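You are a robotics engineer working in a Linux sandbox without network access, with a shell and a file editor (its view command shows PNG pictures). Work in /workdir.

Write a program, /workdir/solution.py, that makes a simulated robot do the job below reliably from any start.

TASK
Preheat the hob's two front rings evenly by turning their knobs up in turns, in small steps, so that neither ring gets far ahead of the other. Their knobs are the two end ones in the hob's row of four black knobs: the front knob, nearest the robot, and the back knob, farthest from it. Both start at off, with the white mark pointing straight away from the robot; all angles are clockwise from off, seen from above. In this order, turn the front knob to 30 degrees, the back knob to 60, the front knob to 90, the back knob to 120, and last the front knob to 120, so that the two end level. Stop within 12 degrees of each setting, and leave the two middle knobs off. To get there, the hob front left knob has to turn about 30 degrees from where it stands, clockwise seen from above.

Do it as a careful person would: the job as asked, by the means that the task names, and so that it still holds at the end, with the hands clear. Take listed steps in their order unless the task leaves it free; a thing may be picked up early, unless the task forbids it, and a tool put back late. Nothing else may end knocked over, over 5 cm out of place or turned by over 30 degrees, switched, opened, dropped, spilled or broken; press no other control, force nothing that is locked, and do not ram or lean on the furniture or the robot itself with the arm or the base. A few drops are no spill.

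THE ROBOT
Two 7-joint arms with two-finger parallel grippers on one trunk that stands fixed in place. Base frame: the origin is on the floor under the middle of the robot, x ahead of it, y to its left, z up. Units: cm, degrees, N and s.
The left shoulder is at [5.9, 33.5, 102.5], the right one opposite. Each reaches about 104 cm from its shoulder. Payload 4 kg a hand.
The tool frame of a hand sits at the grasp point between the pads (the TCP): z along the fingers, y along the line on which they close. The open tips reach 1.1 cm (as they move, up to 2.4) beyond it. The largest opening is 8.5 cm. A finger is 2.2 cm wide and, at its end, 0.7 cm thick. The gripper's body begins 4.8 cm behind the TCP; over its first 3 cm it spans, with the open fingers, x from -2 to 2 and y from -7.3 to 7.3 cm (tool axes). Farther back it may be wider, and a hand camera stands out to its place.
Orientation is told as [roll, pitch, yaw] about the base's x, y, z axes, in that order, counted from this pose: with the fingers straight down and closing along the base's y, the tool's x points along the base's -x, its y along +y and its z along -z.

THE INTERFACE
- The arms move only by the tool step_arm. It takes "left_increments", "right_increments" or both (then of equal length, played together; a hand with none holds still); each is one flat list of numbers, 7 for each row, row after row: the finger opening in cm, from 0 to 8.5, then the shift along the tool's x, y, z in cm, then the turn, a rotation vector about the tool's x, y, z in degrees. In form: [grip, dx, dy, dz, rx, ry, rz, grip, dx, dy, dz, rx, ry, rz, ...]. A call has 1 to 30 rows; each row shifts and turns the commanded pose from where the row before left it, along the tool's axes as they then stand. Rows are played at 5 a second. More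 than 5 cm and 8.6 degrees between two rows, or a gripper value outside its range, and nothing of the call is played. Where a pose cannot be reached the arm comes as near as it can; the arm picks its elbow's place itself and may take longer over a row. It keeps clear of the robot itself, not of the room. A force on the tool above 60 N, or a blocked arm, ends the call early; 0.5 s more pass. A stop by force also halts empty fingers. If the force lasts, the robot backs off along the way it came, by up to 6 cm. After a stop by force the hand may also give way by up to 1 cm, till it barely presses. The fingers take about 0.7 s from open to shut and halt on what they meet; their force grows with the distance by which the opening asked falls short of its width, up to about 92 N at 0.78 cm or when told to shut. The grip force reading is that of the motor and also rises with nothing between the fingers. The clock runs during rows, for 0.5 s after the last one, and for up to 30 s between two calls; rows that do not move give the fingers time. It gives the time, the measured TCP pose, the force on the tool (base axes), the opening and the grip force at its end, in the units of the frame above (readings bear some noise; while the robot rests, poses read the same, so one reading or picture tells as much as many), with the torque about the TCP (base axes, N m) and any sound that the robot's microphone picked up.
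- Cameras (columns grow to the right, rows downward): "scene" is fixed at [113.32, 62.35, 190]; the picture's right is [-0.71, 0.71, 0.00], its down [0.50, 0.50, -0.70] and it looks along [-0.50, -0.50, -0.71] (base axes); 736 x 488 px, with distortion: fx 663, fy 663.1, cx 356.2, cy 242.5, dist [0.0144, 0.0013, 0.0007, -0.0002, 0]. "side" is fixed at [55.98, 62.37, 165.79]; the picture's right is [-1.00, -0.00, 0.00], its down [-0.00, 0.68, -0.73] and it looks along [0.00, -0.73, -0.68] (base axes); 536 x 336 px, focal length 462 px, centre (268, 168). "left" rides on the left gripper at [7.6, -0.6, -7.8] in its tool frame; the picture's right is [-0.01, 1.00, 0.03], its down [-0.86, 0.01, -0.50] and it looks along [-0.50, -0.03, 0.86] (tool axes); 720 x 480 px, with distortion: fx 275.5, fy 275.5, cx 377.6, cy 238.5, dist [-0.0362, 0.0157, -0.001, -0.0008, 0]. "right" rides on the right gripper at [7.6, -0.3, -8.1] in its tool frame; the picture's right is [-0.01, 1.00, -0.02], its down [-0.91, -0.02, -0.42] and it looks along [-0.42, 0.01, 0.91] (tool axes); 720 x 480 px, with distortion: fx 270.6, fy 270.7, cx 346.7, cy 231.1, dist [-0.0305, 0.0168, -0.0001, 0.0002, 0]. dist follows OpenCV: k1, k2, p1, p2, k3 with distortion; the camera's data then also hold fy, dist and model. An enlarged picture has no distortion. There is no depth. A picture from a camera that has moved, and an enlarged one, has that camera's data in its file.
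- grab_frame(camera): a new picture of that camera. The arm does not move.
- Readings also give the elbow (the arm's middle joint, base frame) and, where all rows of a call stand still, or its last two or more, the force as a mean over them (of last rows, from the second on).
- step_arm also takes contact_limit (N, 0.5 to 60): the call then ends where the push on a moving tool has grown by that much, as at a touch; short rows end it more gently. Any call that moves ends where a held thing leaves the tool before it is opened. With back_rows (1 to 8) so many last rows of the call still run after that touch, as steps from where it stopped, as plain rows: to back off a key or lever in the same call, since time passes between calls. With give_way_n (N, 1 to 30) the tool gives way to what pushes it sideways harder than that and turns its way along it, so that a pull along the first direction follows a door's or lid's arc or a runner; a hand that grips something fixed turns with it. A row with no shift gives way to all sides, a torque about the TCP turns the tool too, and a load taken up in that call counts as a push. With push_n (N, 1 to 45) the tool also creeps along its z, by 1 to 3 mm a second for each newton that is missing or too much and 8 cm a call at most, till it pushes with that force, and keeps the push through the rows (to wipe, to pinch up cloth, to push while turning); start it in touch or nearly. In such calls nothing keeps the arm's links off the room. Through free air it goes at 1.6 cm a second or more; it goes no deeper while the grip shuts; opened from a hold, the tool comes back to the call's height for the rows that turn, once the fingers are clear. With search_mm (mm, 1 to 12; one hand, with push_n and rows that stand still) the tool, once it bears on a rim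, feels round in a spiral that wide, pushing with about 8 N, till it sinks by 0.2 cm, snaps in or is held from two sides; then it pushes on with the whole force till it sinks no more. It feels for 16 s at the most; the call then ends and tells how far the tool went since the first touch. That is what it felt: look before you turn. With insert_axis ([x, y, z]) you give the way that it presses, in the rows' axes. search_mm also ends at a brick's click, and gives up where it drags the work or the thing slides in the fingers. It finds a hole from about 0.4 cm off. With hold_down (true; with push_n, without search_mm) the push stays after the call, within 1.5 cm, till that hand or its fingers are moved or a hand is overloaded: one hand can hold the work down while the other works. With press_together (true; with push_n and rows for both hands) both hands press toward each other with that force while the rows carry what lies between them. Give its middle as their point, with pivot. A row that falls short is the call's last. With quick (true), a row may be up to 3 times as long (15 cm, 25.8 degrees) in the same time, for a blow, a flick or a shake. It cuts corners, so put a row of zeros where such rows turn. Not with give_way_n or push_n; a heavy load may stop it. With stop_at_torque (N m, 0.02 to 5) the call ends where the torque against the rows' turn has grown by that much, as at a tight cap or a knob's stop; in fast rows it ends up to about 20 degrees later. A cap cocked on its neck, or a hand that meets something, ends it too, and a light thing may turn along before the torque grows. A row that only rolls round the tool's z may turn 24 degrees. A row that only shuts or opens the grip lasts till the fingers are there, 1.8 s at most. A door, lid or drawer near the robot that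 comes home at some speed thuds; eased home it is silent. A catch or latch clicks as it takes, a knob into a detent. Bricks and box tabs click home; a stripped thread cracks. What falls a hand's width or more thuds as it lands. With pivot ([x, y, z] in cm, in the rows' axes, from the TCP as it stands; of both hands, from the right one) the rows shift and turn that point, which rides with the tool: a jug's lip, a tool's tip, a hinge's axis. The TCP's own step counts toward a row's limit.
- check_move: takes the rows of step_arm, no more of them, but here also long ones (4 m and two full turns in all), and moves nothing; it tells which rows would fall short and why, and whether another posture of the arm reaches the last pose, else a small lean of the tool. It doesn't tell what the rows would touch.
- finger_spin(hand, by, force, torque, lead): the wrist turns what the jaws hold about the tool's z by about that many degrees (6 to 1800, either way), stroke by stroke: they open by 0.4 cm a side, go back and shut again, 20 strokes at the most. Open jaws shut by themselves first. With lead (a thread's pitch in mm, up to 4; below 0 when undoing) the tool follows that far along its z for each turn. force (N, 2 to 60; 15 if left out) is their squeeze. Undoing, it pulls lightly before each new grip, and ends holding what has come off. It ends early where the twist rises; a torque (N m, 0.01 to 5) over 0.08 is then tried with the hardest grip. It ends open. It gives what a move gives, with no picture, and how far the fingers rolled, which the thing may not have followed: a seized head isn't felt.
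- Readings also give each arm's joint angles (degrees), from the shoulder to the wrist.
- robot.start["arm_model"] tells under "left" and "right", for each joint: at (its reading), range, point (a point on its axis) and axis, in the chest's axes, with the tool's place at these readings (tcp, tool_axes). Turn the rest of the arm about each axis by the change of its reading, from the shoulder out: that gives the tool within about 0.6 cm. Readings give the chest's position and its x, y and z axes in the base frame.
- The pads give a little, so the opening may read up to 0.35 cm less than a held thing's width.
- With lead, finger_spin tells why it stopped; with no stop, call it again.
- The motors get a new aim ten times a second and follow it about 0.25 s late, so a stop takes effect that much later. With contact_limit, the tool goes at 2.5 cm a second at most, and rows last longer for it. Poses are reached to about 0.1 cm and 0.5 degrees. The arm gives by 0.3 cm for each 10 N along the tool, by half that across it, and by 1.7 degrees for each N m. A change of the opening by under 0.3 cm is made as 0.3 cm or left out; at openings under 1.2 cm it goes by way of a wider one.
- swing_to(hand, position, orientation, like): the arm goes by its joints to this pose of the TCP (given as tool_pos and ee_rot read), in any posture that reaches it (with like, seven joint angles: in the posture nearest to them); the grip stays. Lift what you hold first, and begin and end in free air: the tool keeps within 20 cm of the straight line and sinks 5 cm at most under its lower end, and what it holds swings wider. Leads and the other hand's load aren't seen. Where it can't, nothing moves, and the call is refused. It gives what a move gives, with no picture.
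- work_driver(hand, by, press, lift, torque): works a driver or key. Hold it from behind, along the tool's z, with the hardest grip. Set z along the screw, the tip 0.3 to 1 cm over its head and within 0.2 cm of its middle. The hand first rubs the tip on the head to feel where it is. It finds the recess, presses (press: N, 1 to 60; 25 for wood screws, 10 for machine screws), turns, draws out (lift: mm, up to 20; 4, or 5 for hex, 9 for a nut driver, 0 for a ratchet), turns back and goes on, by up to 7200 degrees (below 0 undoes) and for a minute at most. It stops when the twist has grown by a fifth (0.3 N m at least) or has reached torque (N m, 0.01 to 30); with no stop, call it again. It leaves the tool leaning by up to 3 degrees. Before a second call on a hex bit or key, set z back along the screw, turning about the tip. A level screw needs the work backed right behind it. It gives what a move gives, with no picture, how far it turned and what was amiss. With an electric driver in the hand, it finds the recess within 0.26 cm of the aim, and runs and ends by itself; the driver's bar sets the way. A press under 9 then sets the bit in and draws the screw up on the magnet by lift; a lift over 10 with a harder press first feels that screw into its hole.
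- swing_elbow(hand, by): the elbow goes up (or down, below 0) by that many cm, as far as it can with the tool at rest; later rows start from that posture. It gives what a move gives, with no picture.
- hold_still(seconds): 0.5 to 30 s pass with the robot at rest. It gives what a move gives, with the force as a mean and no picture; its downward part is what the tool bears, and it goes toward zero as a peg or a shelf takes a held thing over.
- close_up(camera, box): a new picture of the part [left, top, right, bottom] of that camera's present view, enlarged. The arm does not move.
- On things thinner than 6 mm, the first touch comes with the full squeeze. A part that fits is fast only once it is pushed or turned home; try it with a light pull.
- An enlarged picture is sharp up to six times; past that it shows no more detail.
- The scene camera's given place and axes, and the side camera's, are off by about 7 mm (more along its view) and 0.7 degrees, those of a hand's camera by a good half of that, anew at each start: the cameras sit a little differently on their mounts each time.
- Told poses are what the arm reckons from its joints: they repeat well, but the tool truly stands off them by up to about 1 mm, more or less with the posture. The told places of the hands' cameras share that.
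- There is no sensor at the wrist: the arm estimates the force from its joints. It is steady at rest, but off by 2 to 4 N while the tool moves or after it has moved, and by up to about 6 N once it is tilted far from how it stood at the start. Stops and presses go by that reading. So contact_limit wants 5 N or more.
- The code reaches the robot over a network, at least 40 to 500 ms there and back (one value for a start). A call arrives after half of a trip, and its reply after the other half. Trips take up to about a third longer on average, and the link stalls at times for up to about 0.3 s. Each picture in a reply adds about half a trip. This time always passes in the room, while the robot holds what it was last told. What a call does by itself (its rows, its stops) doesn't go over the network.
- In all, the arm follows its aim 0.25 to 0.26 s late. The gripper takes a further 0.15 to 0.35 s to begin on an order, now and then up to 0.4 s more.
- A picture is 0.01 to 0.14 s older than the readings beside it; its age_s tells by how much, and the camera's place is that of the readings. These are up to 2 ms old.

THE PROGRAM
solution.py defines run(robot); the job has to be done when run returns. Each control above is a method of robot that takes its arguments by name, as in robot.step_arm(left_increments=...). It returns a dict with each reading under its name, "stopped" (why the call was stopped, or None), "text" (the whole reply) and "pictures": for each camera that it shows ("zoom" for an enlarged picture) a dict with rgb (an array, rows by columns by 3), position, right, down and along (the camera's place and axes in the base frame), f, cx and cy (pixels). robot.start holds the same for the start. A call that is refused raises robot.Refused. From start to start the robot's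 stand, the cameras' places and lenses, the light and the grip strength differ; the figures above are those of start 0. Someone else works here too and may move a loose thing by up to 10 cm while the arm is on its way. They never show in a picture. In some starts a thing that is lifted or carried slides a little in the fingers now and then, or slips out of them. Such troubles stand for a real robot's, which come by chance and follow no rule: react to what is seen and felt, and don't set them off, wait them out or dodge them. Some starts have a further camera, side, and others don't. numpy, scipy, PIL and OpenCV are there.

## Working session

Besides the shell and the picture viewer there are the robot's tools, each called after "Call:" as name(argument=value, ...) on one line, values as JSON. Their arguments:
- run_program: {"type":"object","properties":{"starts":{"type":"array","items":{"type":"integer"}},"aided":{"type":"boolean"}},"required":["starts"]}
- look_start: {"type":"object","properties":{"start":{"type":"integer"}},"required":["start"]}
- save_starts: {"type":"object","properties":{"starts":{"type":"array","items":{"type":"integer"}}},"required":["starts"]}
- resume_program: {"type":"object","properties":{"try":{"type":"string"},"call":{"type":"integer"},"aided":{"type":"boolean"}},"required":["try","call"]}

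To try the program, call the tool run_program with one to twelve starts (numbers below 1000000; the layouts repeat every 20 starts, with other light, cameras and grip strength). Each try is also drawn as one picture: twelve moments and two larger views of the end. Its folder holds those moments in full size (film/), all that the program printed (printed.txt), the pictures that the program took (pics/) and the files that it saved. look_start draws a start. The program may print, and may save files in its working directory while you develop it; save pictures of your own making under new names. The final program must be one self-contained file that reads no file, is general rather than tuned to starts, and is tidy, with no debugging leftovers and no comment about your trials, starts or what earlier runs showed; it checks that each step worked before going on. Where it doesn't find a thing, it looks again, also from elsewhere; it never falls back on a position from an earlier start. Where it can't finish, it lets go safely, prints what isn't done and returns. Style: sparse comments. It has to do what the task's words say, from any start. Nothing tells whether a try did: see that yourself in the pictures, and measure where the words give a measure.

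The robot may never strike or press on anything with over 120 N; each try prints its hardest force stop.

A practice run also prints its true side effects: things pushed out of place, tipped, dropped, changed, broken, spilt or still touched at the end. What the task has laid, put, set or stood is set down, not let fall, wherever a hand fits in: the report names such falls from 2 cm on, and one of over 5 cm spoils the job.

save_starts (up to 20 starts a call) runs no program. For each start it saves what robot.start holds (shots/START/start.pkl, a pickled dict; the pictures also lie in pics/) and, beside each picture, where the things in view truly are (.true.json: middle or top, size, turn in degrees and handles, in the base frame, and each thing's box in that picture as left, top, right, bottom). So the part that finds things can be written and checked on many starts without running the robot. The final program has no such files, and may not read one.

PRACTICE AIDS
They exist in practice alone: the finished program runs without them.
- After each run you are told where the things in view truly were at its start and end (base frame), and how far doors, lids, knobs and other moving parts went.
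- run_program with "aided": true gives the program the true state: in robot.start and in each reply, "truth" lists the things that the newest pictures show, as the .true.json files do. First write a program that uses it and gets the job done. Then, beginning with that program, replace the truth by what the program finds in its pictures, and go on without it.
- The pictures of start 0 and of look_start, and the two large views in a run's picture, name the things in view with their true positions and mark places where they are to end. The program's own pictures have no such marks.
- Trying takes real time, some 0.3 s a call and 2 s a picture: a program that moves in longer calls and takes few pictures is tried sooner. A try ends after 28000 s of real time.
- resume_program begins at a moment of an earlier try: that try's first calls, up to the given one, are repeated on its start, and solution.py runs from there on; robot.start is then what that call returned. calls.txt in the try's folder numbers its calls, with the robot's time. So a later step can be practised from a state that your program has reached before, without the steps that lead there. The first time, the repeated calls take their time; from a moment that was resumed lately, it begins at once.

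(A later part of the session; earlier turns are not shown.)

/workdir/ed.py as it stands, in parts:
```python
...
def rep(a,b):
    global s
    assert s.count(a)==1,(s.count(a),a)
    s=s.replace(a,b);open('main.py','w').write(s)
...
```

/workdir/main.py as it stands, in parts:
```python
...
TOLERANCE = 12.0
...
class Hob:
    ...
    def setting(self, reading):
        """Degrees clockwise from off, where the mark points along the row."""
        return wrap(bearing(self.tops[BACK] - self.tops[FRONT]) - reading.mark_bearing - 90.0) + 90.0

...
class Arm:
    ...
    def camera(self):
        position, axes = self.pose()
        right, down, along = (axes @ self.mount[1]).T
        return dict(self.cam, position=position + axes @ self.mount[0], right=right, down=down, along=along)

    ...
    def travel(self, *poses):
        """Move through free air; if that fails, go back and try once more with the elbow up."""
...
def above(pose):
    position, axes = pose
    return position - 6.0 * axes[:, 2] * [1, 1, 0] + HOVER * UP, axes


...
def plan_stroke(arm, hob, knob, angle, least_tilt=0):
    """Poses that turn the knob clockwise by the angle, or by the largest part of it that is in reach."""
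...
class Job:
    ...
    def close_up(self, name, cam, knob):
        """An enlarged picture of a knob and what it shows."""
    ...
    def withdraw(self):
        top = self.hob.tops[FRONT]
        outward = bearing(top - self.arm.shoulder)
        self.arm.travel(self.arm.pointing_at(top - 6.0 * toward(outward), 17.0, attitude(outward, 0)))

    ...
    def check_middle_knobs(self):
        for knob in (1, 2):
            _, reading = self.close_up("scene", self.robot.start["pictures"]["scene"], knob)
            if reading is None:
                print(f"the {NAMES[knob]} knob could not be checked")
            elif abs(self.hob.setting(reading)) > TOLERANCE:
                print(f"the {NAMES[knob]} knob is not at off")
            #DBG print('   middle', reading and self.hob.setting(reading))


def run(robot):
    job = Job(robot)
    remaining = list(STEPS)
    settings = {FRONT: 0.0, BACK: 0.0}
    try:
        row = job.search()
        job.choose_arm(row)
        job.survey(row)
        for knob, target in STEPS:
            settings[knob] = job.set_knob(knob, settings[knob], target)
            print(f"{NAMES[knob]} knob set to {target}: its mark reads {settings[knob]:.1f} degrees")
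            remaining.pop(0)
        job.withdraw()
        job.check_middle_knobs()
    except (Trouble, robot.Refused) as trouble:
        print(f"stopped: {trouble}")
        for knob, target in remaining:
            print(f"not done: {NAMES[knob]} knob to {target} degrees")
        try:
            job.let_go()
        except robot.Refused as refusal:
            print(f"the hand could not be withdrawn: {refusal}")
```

View /workdir/runs/011_start1002/film.png

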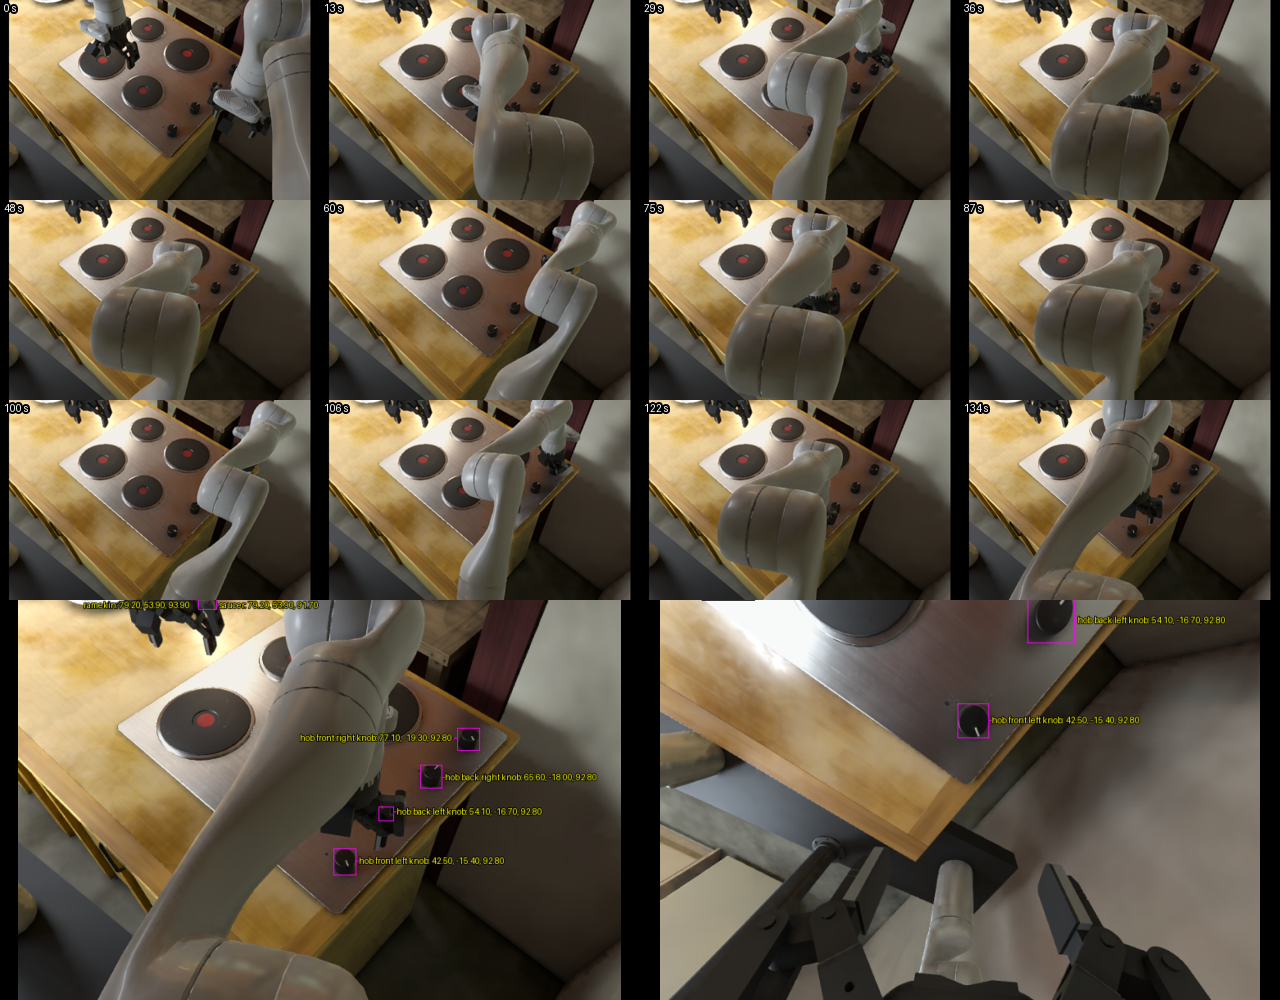

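```bash
cd /workdir && ls runs/011_start1002/ runs/011_start1002/pics | tail -40; tail -8 runs/011_start1002/calls.txt | cut -c1-200; cat tools.py; cat mk.py; cat ed.py
```

```text
000_side.json
000_side.png
006_right.json
006_right.png
007_zoom.json
007_zoom.png
010_zoom.json
010_zoom.png
012_zoom.json
012_zoom.png
015_zoom.json
015_zoom.png
017_zoom.json
017_zoom.png
020_zoom.json
020_zoom.png
022_zoom.json
022_zoom.png
032_zoom.json
032_zoom.png
035_zoom.json
035_zoom.png
044_zoom.json
044_zoom.png
047_zoom.json
047_zoom.png
056_zoom.json
056_zoom.png
059_zoom.json
059_zoom.png
068_zoom.json
068_zoom.png
071_zoom.json
071_zoom.png
080_zoom.json
080_zoom.png
082_zoom.json
082_zoom.png
083_zoom.json
083_zoom.png
57 123.9 s step_arm
58 126.4 s step_arm
59 128.3 s step_arm
60 129.9 s step_arm
61 130.4 s close_up
62 132.7 s step_arm
63 133.1 s close_up
64 134.0 s close_up
import pickle, json, glob, numpy as np, cv2
def truth(i):
    d={}
    for f in glob.glob(f'shots/{i}/pics/*.true.json'):
        for t in json.load(open(f))['things']: d[t['name']]=t
    return d
def load(i): return pickle.load(open(f'shots/{i}/start.pkl','rb'))
def sheet(ims,cols,size,name,labels=None):
    ims=[cv2.resize(im,size,interpolation=cv2.INTER_AREA) for im in ims]
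    for k,im in enumerate(ims):
        cv2.putText(im,str(labels[k] if labels else k),(5,20),0,0.6,(0,255,0),2)
    while len(ims)%cols: ims.append(np.zeros_like(ims[0]))
    S=np.vstack([np.hstack(ims[r:r+cols]) for r in range(0,len(ims),cols)])
    cv2.imwrite(name,S[...,::-1])
import sys,re
s=open('main.py').read()
if sys.argv[1]=='final':
    s=''.join(l for l in s.splitlines(True) if '#DBG' not in l)
else:
    s=s.replace('#DBG ','')+'''

_run=run
class Spy:
    def __init__(s,r): s._r=r
    def __getattr__(s,n):
        a=getattr(s._r,n)
        if n not in ('step_arm','swing_elbow','swing_to'): return a
        def f(**k):
            r=a(**k); h=k.get('hand','left' if 'left_increments' in k else 'right')
            print(' ',h[0],len(k.get(h+'_increments',[]))//7,r['time_s'],n[6:] if 'swing' in n else '',r['stopped'] or '',*[r[h+'_'+x] for x in ('tool_pos','ee_rot','force','wrist_torque','gripper_width','finger_force','joint angles','elbow')],[l for l in r['text'].splitlines() if 'sound' in l or 'hear' in l] or '')
            return r
        return f
def run(robot):
    HOOK
    import io,contextlib
    buf=io.StringIO()
    try:
        with contextlib.redirect_stdout(buf): _run(Spy(robot))
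    finally:
        open('log.txt','w').write(buf.getvalue())
        print(chr(10).join(l for l in buf.getvalue().splitlines() if not l.startswith(' ')))
'''.replace('HOOK',open(sys.argv[2]).read().replace('\n','\n    ') if len(sys.argv)>2 else 'pass')
open('solution.py','w').write(s)
s=open('main.py').read()
def rep(a,b):
    global s
    assert s.count(a)==1,(s.count(a),a)
    s=s.replace(a,b);open('main.py','w').write(s)
def between(a,b,new):
    global s
    i=s.index(a);j=s.index(b,i);s=s[:i]+new+s[j:];open('main.py','w').write(s)
```

```bash
cd /workdir && cp main.py main_v11.py && python3 - <<'E'
from ed import *
rep('''        for knob in (1, 2):
            _, reading = self.close_up("scene", self.robot.start["pictures"]["scene"], knob)
            if reading is None:
                print(''','''        for knob in (2, 1):
            _, reading = self.close_up("scene", self.robot.start["pictures"]["scene"], knob)
            if reading is None or abs(self.hob.setting(reading)) > TOLERANCE:
                self.arm.travel(above(plan_stroke(self.arm, self.hob, knob, 0)[0]))
                _, reading = self.close_up(self.arm.hand, self.arm.camera(), knob)
            if reading is None:
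                print(''')
rep('''        job.withdraw()
        job.check_middle_knobs()
''','''        job.check_middle_knobs()
        job.withdraw()
''')
E
python3 mk.py final && python3 -m py_compile solution.py && diff main_v11.py main.py; grep -c DBG solution.py
```

```text
584c584
<         for knob in (1, 2):
---
>         for knob in (2, 1):
585a586,588
>             if reading is None or abs(self.hob.setting(reading)) > TOLERANCE:
>                 self.arm.travel(above(plan_stroke(self.arm, self.hob, knob, 0)[0]))
>                 _, reading = self.close_up(self.arm.hand, self.arm.camera(), knob)
605d607
<         job.withdraw()
606a609
>         job.withdraw()
0
```

Call:
run_program(starts=[2002,2000,2001,2003,2004,2006,2007,2009,2014,2017,2019,2012])

```text
start 2002: the program ran to its end; ended at 146 s after 69 calls; force stops 0; side effects: none; picture: runs/012_start2002/film.png
truly, at the start (base frame, cm): hob front left knob middle [42.5, -15.4, 92.8], turned to 180.0 degrees (shut 180.0, open 0.0); hob front right knob middle [77.1, -19.3, 92.8], turned to 180.0 degrees (shut 180.0, open 0.0); hob back left knob middle [54.1, -16.7, 92.8], turned to 180.0 degrees (shut 180.0, open 0.0); hob back right knob middle [65.6, -18.0, 92.8], turned to 180.0 degrees (shut 180.0, open 0.0)
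truly, at the end (base frame, cm): hob front left knob middle [42.5, -15.4, 92.8], turned to 59.6 degrees (shut 180.0, open 0.0); hob front right knob middle [77.1, -19.3, 92.8], turned to 60.0 degrees (shut 180.0, open 0.0); hob back left knob middle [54.1, -16.7, 92.8], turned to 180.0 degrees (shut 180.0, open 0.0); hob back right knob middle [65.6, -18.0, 92.8], turned to 180.0 degrees (shut 180.0, open 0.0); ramekin middle [79.2, 53.9, 93.9], turned -141.0 degrees; saucer middle [79.2, 53.9, 91.7], turned -141.0 degrees
truly, parts that move: hob front left knob turns from 180 (shut) to 0 (open) degrees: 180 at the start, 59.5 to 180 on the way, 59.6 at the end; hob front right knob turns from 180 (shut) to 0 (open) degrees: 180 at the start, 60 to 180 on the way, 60 at the end; hob back left knob turns from 180 (shut) to 0 (open) degrees: 180 at the start, 180 to 180 on the way, 180 at the end; hob back right knob turns from 180 (shut) to 0 (open) degrees: 180 at the start, 180 to 180 on the way, 180 at the end
front knob set to 30: its mark reads 30.2 degrees
back knob set to 60: its mark reads 60.2 degrees
front knob set to 90: its mark reads 89.3 degrees
back knob set to 120: its mark reads 119.3 degrees
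front knob set to 120: its mark reads 119.9 degrees

start 2000: the program ran to its end; ended at 116 s after 64 calls; force stops 0; side effects: none; picture: runs/012_start2000/film.png
truly, at the start (base frame, cm): hob front left knob middle [49.6, 5.8, 97.9], turned to 180.0 degrees (shut 180.0, open 0.0); hob front right knob middle [84.3, 8.0, 97.9], turned to 180.0 degrees (shut 180.0, open 0.0); hob back left knob middle [61.2, 6.5, 97.9], turned to 180.0 degrees (shut 180.0, open 0.0); hob back right knob middle [72.8, 7.3, 97.9], turned to 180.0 degrees (shut 180.0, open 0.0)
truly, at the end (base frame, cm): hob front left knob middle [49.6, 5.8, 97.9], turned to 59.4 degrees (shut 180.0, open 0.0); hob front right knob middle [84.3, 8.0, 97.9], turned to 60.5 degrees (shut 180.0, open 0.0); hob back left knob middle [61.2, 6.5, 97.9], turned to 180.0 degrees (shut 180.0, open 0.0); hob back right knob middle [72.8, 7.3, 97.9], turned to 180.0 degrees (shut 180.0, open 0.0); spice drawer middle [45.5, 35.1, 81.0], slid to 0.0 (shut 0.0, open 36.9)
truly, parts that move: hob front left knob turns from 180 (shut) to 0 (open) degrees: 180 at the start, 59.4 to 180 on the way, 59.4 at the end; hob front right knob turns from 180 (shut) to 0 (open) degrees: 180 at the start, 60.5 to 180 on the way, 60.5 at the end; hob back left knob turns from 180 (shut) to 0 (open) degrees: 180 at the start, 180 to 180 on the way, 180 at the end; hob back right knob turns from 180 (shut) to 0 (open) degrees: 180 at the start, 180 to 180 on the way, 180 at the end; spice drawer slides from 0 (shut) to 369 (open) mm: 0 at the start, 0 to 0 on the way, 0 at the end
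front knob set to 30: its mark reads 30.1 degrees
back knob set to 60: its mark reads 60.2 degrees
front knob set to 90: its mark reads 90.0 degrees
back knob set to 120: its mark reads 119.4 degrees
front knob set to 120: its mark reads 120.3 degrees

start 2001: the program ran to its end; ended at 120 s after 66 calls; force stops 0; side effects: none; picture: runs/012_start2001/film.png
truly, at the start (base frame, cm): hob front left knob middle [53.1, -7.5, 90.4], turned to 180.0 degrees (shut 180.0, open 0.0); hob front right knob middle [86.7, -8.1, 90.4], turned to 180.0 degrees (shut 180.0, open 0.0); hob back left knob middle [64.3, -7.7, 90.4], turned to 180.0 degrees (shut 180.0, open 0.0); hob back right knob middle [75.5, -7.9, 90.4], turned to 180.0 degrees (shut 180.0, open 0.0)
truly, at the end (base frame, cm): hob front left knob middle [53.1, -7.5, 90.4], turned to 59.9 degrees (shut 180.0, open 0.0); hob front right knob middle [86.7, -8.1, 90.4], turned to 60.3 degrees (shut 180.0, open 0.0); hob back left knob middle [64.3, -7.7, 90.4], turned to 180.0 degrees (shut 180.0, open 0.0); hob back right knob middle [75.5, -7.9, 90.4], turned to 180.0 degrees (shut 180.0, open 0.0); ramekin middle [70.0, 60.7, 91.5], turned -127.0 degrees; saucer middle [70.0, 60.7, 89.4], turned -127.0 degrees
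truly, parts that move: hob front left knob turns from 180 (shut) to 0 (open) degrees: 180 at the start, 59.9 to 180 on the way, 59.9 at the end; hob front right knob turns from 180 (shut) to 0 (open) degrees: 180 at the start, 60.3 to 180 on the way, 60.3 at the end; hob back left knob turns from 180 (shut) to 0 (open) degrees: 180 at the start, 180 to 180 on the way, 180 at the end; hob back right knob turns from 180 (shut) to 0 (open) degrees: 180 at the start, 180 to 180 on the way, 180 at the end
front knob set to 30: its mark reads 29.6 degrees
back knob set to 60: its mark reads 61.0 degrees
front knob set to 90: its mark reads 89.7 degrees
back knob set to 120: its mark reads 120.0 degrees
front knob set to 120: its mark reads 119.7 degrees

start 2003: the program ran to its end; ended at 105 s after 62 calls; force stops 0; side effects: none; picture: runs/012_start2003/film.png
truly, at the start (base frame, cm): hob front left knob middle [38.1, -31.0, 91.0], turned to 180.0 degrees (shut 180.0, open 0.0); hob front right knob middle [62.7, -50.7, 91.0], turned to 180.0 degrees (shut 180.0, open 0.0); hob back left knob middle [46.3, -37.5, 91.0], turned to 180.0 degrees (shut 180.0, open 0.0); hob back right knob middle [54.5, -44.1, 91.0], turned to 180.0 degrees (shut 180.0, open 0.0)
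truly, at the end (base frame, cm): hob front left knob middle [38.1, -31.0, 91.0], turned to 59.7 degrees (shut 180.0, open 0.0); hob front right knob middle [62.7, -50.7, 91.0], turned to 60.0 degrees (shut 180.0, open 0.0); hob back left knob middle [46.3, -37.5, 91.0], turned to 180.0 degrees (shut 180.0, open 0.0); hob back right knob middle [54.5, -44.1, 91.0], turned to 180.0 degrees (shut 180.0, open 0.0)
truly, parts that move: hob front left knob turns from 180 (shut) to 0 (open) degrees: 180 at the start, 59.7 to 180 on the way, 59.7 at the end; hob front right knob turns from 180 (shut) to 0 (open) degrees: 180 at the start, 60 to 180 on the way, 60 at the end; hob back left knob turns from 180 (shut) to 0 (open) degrees: 180 at the start, 180 to 180 on the way, 180 at the end; hob back right knob turns from 180 (shut) to 0 (open) degrees: 180 at the start, 180 to 180 on the way, 180 at the end
front knob set to 30: its mark reads 30.2 degrees
back knob set to 60: its mark reads 59.6 degrees
front knob set to 90: its mark reads 88.6 degrees
back knob set to 120: its mark reads 119.6 degrees
front knob set to 120: its mark reads 120.1 degrees

start 2004: the program ran to its end; ended at 125 s after 65 calls; force stops 0; side effects: none; picture: runs/012_start2004/film.png
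truly, at the start (base frame, cm): hob front left knob middle [49.1, -16.3, 88.4], turned to 180.0 degrees (shut 180.0, open 0.0); hob front right knob middle [82.6, -18.6, 88.4], turned to 180.0 degrees (shut 180.0, open 0.0); spice drawer middle [51.6, 11.7, 73.0], slid to 0.0 (shut 0.0, open 33.3); hob back left knob middle [60.3, -17.1, 88.4], turned to 180.0 degrees (shut 180.0, open 0.0); hob back right knob middle [71.4, -17.9, 88.4], turned to 180.0 degrees (shut 180.0, open 0.0)
truly, at the end (base frame, cm): hob front left knob middle [49.1, -16.3, 88.4], turned to 60.3 degrees (shut 180.0, open 0.0); hob front right knob middle [82.6, -18.6, 88.4], turned to 60.3 degrees (shut 180.0, open 0.0); hob back left knob middle [60.3, -17.1, 88.4], turned to 180.0 degrees (shut 180.0, open 0.0); hob back right knob middle [71.4, -17.9, 88.4], turned to 180.0 degrees (shut 180.0, open 0.0); ramekin middle [71.5, 48.5, 89.5], turned -146.0 degrees; saucer middle [71.5, 48.5, 87.3], turned -146.0 degrees
truly, parts that move: hob front left knob turns from 180 (shut) to 0 (open) degrees: 180 at the start, 60.3 to 180 on the way, 60.3 at the end; hob front right knob turns from 180 (shut) to 0 (open) degrees: 180 at the start, 60.3 to 180 on the way, 60.3 at the end; spice drawer slides from 0 (shut) to 333 (open) mm: 0 at the start, 0 to 0 on the way, 0 at the end; hob back left knob turns from 180 (shut) to 0 (open) degrees: 180 at the start, 180 to 180 on the way, 180 at the end; hob back right knob turns from 180 (shut) to 0 (open) degrees: 180 at the start, 180 to 180 on the way, 180 at the end
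front knob set to 30: its mark reads 30.3 degrees
back knob set to 60: its mark reads 59.9 degrees
front knob set to 90: its mark reads 88.3 degrees
back knob set to 120: its mark reads 119.4 degrees
front knob set to 120: its mark reads 119.1 degrees

start 2006: the program ran to its end; ended at 129 s after 65 calls; force stops 0; side effects: none; picture: runs/012_start2006/film.png
truly, at the start (base frame, cm): hob front left knob middle [54.3, -25.7, 98.0], turned to 180.0 degrees (shut 180.0, open 0.0); hob front right knob middle [93.8, -30.1, 98.0], turned to 180.0 degrees (shut 180.0, open 0.0); hob back left knob middle [67.5, -27.1, 98.0], turned to 180.0 degrees (shut 180.0, open 0.0); spice drawer middle [58.7, 7.0, 80.8], slid to 3.06 (shut 0.0, open 36.9)
truly, at the end (base frame, cm): hob front left knob middle [54.3, -25.7, 98.0], turned to 60.6 degrees (shut 180.0, open 0.0); hob front right knob middle [93.8, -30.1, 98.0], turned to 60.3 degrees (shut 180.0, open 0.0); hob back left knob middle [67.5, -27.1, 98.0], turned to 180.0 degrees (shut 180.0, open 0.0); hob back right knob middle [80.6, -28.6, 98.0], turned to 180.0 degrees (shut 180.0, open 0.0); spice drawer middle [58.7, 7.0, 80.8], slid to 3.06 (shut 0.0, open 36.9)
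truly, parts that move: hob front left knob turns from 180 (shut) to 0 (open) degrees: 180 at the start, 60.6 to 180 on the way, 60.6 at the end; hob front right knob turns from 180 (shut) to 0 (open) degrees: 180 at the start, 60.3 to 180 on the way, 60.3 at the end; hob back left knob turns from 180 (shut) to 0 (open) degrees: 180 at the start, 180 to 180 on the way, 180 at the end; spice drawer slides from 0 (shut) to 369 (open) mm: 30.6 at the start, 30.6 to 30.6 on the way, 30.6 at the end; hob back right knob turns from 180 (shut) to 0 (open) degrees: 180 at the start, 180 to 180 on the way, 180 at the end
front knob set to 30: its mark reads 29.4 degrees
back knob set to 60: its mark reads 59.6 degrees
front knob set to 90: its mark reads 90.7 degrees
back knob set to 120: its mark reads 120.2 degrees
front knob set to 120: its mark reads 119.8 degrees

start 2007: the program ran to its end; ended at 112 s after 65 calls; force stops 0; side effects: none; picture: runs/012_start2007/film.png
truly, at the start (base frame, cm): hob front left knob middle [50.2, -3.4, 102.2], turned to 180.0 degrees (shut 180.0, open 0.0); hob front right knob middle [85.7, -2.0, 102.2], turned to 180.0 degrees (shut 180.0, open 0.0); hob back left knob middle [62.0, -2.9, 102.2], turned to 180.0 degrees (shut 180.0, open 0.0); hob back right knob middle [73.8, -2.5, 102.2], turned to 180.0 degrees (shut 180.0, open 0.0)
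truly, at the end (base frame, cm): hob front left knob middle [50.2, -3.4, 102.2], turned to 59.6 degrees (shut 180.0, open 0.0); hob front right knob middle [85.7, -2.0, 102.2], turned to 60.3 degrees (shut 180.0, open 0.0); hob back left knob middle [62.0, -2.9, 102.2], turned to 180.0 degrees (shut 180.0, open 0.0); hob back right knob middle [73.8, -2.5, 102.2], turned to 180.0 degrees (shut 180.0, open 0.0)
truly, parts that move: hob front left knob turns from 180 (shut) to 0 (open) degrees: 180 at the start, 59.6 to 180 on the way, 59.6 at the end; hob front right knob turns from 180 (shut) to 0 (open) degrees: 180 at the start, 60.3 to 180 on the way, 60.3 at the end; hob back left knob turns from 180 (shut) to 0 (open) degrees: 180 at the start, 180 to 180 on the way, 180 at the end; hob back right knob turns from 180 (shut) to 0 (open) degrees: 180 at the start, 180 to 180 on the way, 180 at the end
front knob set to 30: its mark reads 30.7 degrees
back knob set to 60: its mark reads 60.6 degrees
front knob set to 90: its mark reads 90.5 degrees
back knob set to 120: its mark reads 119.5 degrees
front knob set to 120: its mark reads 120.1 degrees

start 2009: the program ran to its end; ended at 118 s after 64 calls; force stops 0; side effects: none; picture: runs/012_start2009/film.png
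truly, at the start (base frame, cm): hob front left knob middle [41.2, -32.2, 101.7], turned to 180.0 degrees (shut 180.0, open 0.0); hob front right knob middle [72.4, -57.7, 101.7], turned to 180.0 degrees (shut 180.0, open 0.0); hob back left knob middle [51.6, -40.7, 101.7], turned to 180.0 degrees (shut 180.0, open 0.0); hob back right knob middle [62.0, -49.2, 101.7], turned to 180.0 degrees (shut 180.0, open 0.0); spice drawer middle [61.4, -5.6, 84.1], slid to 4.45 (shut 0.0, open 37.8)
truly, at the end (base frame, cm): hob front left knob middle [41.2, -32.2, 101.7], turned to 59.9 degrees (shut 180.0, open 0.0); hob front right knob middle [72.4, -57.7, 101.7], turned to 59.8 degrees (shut 180.0, open 0.0); hob back left knob middle [51.6, -40.7, 101.7], turned to 180.0 degrees (shut 180.0, open 0.0); spice drawer middle [61.4, -5.6, 84.1], slid to 4.45 (shut 0.0, open 37.8); hob back right knob middle [62.0, -49.2, 101.7], turned to 180.0 degrees (shut 180.0, open 0.0)
truly, parts that move: hob front left knob turns from 180 (shut) to 0 (open) degrees: 180 at the start, 59.9 to 180 on the way, 59.9 at the end; hob front right knob turns from 180 (shut) to 0 (open) degrees: 180 at the start, 59.7 to 180 on the way, 59.8 at the end; hob back left knob turns from 180 (shut) to 0 (open) degrees: 180 at the start, 180 to 180 on the way, 180 at the end; hob back right knob turns from 180 (shut) to 0 (open) degrees: 180 at the start, 180 to 180 on the way, 180 at the end; spice drawer slides from 0 (shut) to 378 (open) mm: 44.5 at the start, 44.5 to 44.5 on the way, 44.5 at the end
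front knob set to 30: its mark reads 30.3 degrees
back knob set to 60: its mark reads 60.1 degrees
front knob set to 90: its mark reads 90.3 degrees
back knob set to 120: its mark reads 120.1 degrees
front knob set to 120: its mark reads 120.1 degrees

start 2014: the program ran to its end; ended at 114 s after 65 calls; force stops 0; side effects: none; picture: runs/012_start2014/film.png
truly, at the start (base frame, cm): hob front left knob middle [56.1, -2.7, 91.3], turned to 180.0 degrees (shut 180.0, open 0.0); hob front right knob middle [90.2, 0.6, 91.3], turned to 180.0 degrees (shut 180.0, open 0.0); hob back left knob middle [67.4, -1.6, 91.3], turned to 180.0 degrees (shut 180.0, open 0.0)
truly, at the end (base frame, cm): hob front left knob middle [56.1, -2.7, 91.3], turned to 59.8 degrees (shut 180.0, open 0.0); hob front right knob middle [90.2, 0.6, 91.3], turned to 60.5 degrees (shut 180.0, open 0.0); hob back left knob middle [67.4, -1.6, 91.3], turned to 180.0 degrees (shut 180.0, open 0.0); hob back right knob middle [78.8, -0.5, 91.3], turned to 180.0 degrees (shut 180.0, open 0.0)
truly, parts that move: hob front left knob turns from 180 (shut) to 0 (open) degrees: 180 at the start, 59.8 to 180 on the way, 59.8 at the end; hob front right knob turns from 180 (shut) to 0 (open) degrees: 180 at the start, 60.5 to 180 on the way, 60.5 at the end; hob back left knob turns from 180 (shut) to 0 (open) degrees: 180 at the start, 180 to 180 on the way, 180 at the end; hob back right knob turns from 180 (shut) to 0 (open) degrees: 180 at the start, 180 to 180 on the way, 180 at the end; spice drawer slides from 0 (shut) to 339 (open) mm: 30.6 at the start, 30.6 to 30.6 on the way, 30.6 at the end
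front knob set to 30: its mark reads 30.3 degrees
back knob set to 60: its mark reads 60.3 degrees
front knob set to 90: its mark reads 89.8 degrees
back knob set to 120: its mark reads 120.0 degrees
front knob set to 120: its mark reads 120.2 degrees

start 2017: the program ran to its end; ended at 112 s after 64 calls; force stops 0; side effects: none; picture: runs/012_start2017/film.png
truly, at the start (base frame, cm): hob front left knob middle [57.4, -1.6, 92.0], turned to 180.0 degrees (shut 180.0, open 0.0); hob front right knob middle [89.9, 1.4, 92.0], turned to 180.0 degrees (shut 180.0, open 0.0); hob back left knob middle [68.2, -0.6, 92.0], turned to 180.0 degrees (shut 180.0, open 0.0)
truly, at the end (base frame, cm): hob front left knob middle [57.4, -1.6, 92.0], turned to 59.6 degrees (shut 180.0, open 0.0); hob front right knob middle [89.9, 1.4, 92.0], turned to 59.8 degrees (shut 180.0, open 0.0); hob back left knob middle [68.2, -0.6, 92.0], turned to 180.0 degrees (shut 180.0, open 0.0); hob back right knob middle [79.1, 0.4, 92.0], turned to 180.0 degrees (shut 180.0, open 0.0)
truly, parts that move: hob front left knob turns from 180 (shut) to 0 (open) degrees: 180 at the start, 59.6 to 180 on the way, 59.6 at the end; hob front right knob turns from 180 (shut) to 0 (open) degrees: 180 at the start, 59.8 to 180 on the way, 59.8 at the end; hob back left knob turns from 180 (shut) to 0 (open) degrees: 180 at the start, 180 to 180 on the way, 180 at the end; hob back right knob turns from 180 (shut) to 0 (open) degrees: 180 at the start, 180 to 180 on the way, 180 at the end
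front knob set to 30: its mark reads 30.7 degrees
back knob set to 60: its mark reads 60.2 degrees
front knob set to 90: its mark reads 89.8 degrees
back knob set to 120: its mark reads 118.9 degrees
front knob set to 120: its mark reads 119.7 degrees

start 2019: the program ran to its end; ended at 112 s after 67 calls; force stops 0; side effects: none; picture: runs/012_start2019/film.png
truly, at the start (base frame, cm): hob front left knob middle [46.9, -3.2, 89.0], turned to 180.0 degrees (shut 180.0, open 0.0); hob front right knob middle [82.6, -2.1, 89.0], turned to 180.0 degrees (shut 180.0, open 0.0); hob back left knob middle [58.8, -2.9, 89.0], turned to 180.0 degrees (shut 180.0, open 0.0); hob back right knob middle [70.7, -2.5, 89.0], turned to 180.0 degrees (shut 180.0, open 0.0)
truly, at the end (base frame, cm): hob front left knob middle [46.9, -3.2, 89.0], turned to 60.5 degrees (shut 180.0, open 0.0); hob front right knob middle [82.6, -2.1, 89.0], turned to 59.8 degrees (shut 180.0, open 0.0); hob back left knob middle [58.8, -2.9, 89.0], turned to 180.0 degrees (shut 180.0, open 0.0); hob back right knob middle [70.7, -2.5, 89.0], turned to 180.0 degrees (shut 180.0, open 0.0)
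truly, parts that move: hob front left knob turns from 180 (shut) to 0 (open) degrees: 180 at the start, 60.5 to 180 on the way, 60.5 at the end; hob front right knob turns from 180 (shut) to 0 (open) degrees: 180 at the start, 59.8 to 180 on the way, 59.8 at the end; hob back left knob turns from 180 (shut) to 0 (open) degrees: 180 at the start, 180 to 180 on the way, 180 at the end; hob back right knob turns from 180 (shut) to 0 (open) degrees: 180 at the start, 180 to 180 on the way, 180 at the end
front knob set to 30: its mark reads 30.2 degrees
back knob set to 60: its mark reads 60.4 degrees
front knob set to 90: its mark reads 89.7 degrees
back knob set to 120: its mark reads 120.5 degrees
front knob set to 120: its mark reads 120.1 degrees

start 2012: the program ran to its end; ended at 119 s after 65 calls; force stops 0; side effects: none; picture: runs/012_start2012/film.png
truly, at the start (base frame, cm): hob front left knob middle [45.9, -10.5, 99.9], turned to 180.0 degrees (shut 180.0, open 0.0); hob front right knob middle [84.3, -14.7, 99.9], turned to 180.0 degrees (shut 180.0, open 0.0); hob back left knob middle [58.7, -11.9, 99.9], turned to 180.0 degrees (shut 180.0, open 0.0); hob back right knob middle [71.5, -13.3, 99.9], turned to 180.0 degrees (shut 180.0, open 0.0)
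truly, at the end (base frame, cm): hob front left knob middle [45.9, -10.5, 99.9], turned to 59.8 degrees (shut 180.0, open 0.0); hob front right knob middle [84.3, -14.7, 99.9], turned to 59.5 degrees (shut 180.0, open 0.0); hob back left knob middle [58.7, -11.9, 99.9], turned to 180.0 degrees (shut 180.0, open 0.0); hob back right knob middle [71.5, -13.3, 99.9], turned to 180.0 degrees (shut 180.0, open 0.0)
truly, parts that move: hob front left knob turns from 180 (shut) to 0 (open) degrees: 180 at the start, 59.8 to 180 on the way, 59.8 at the end; hob front right knob turns from 180 (shut) to 0 (open) degrees: 180 at the start, 58.5 to 180 on the way, 59.5 at the end; hob back left knob turns from 180 (shut) to 0 (open) degrees: 180 at the start, 180 to 180 on the way, 180 at the end; hob back right knob turns from 180 (shut) to 0 (open) degrees: 180 at the start, 180 to 180 on the way, 180 at the end
front knob set to 30: its mark reads 29.1 degrees
back knob set to 60: its mark reads 60.2 degrees
front knob set to 90: its mark reads 89.7 degrees
back knob set to 120: its mark reads 120.5 degrees
front knob set to 120: its mark reads 120.1 degrees
```

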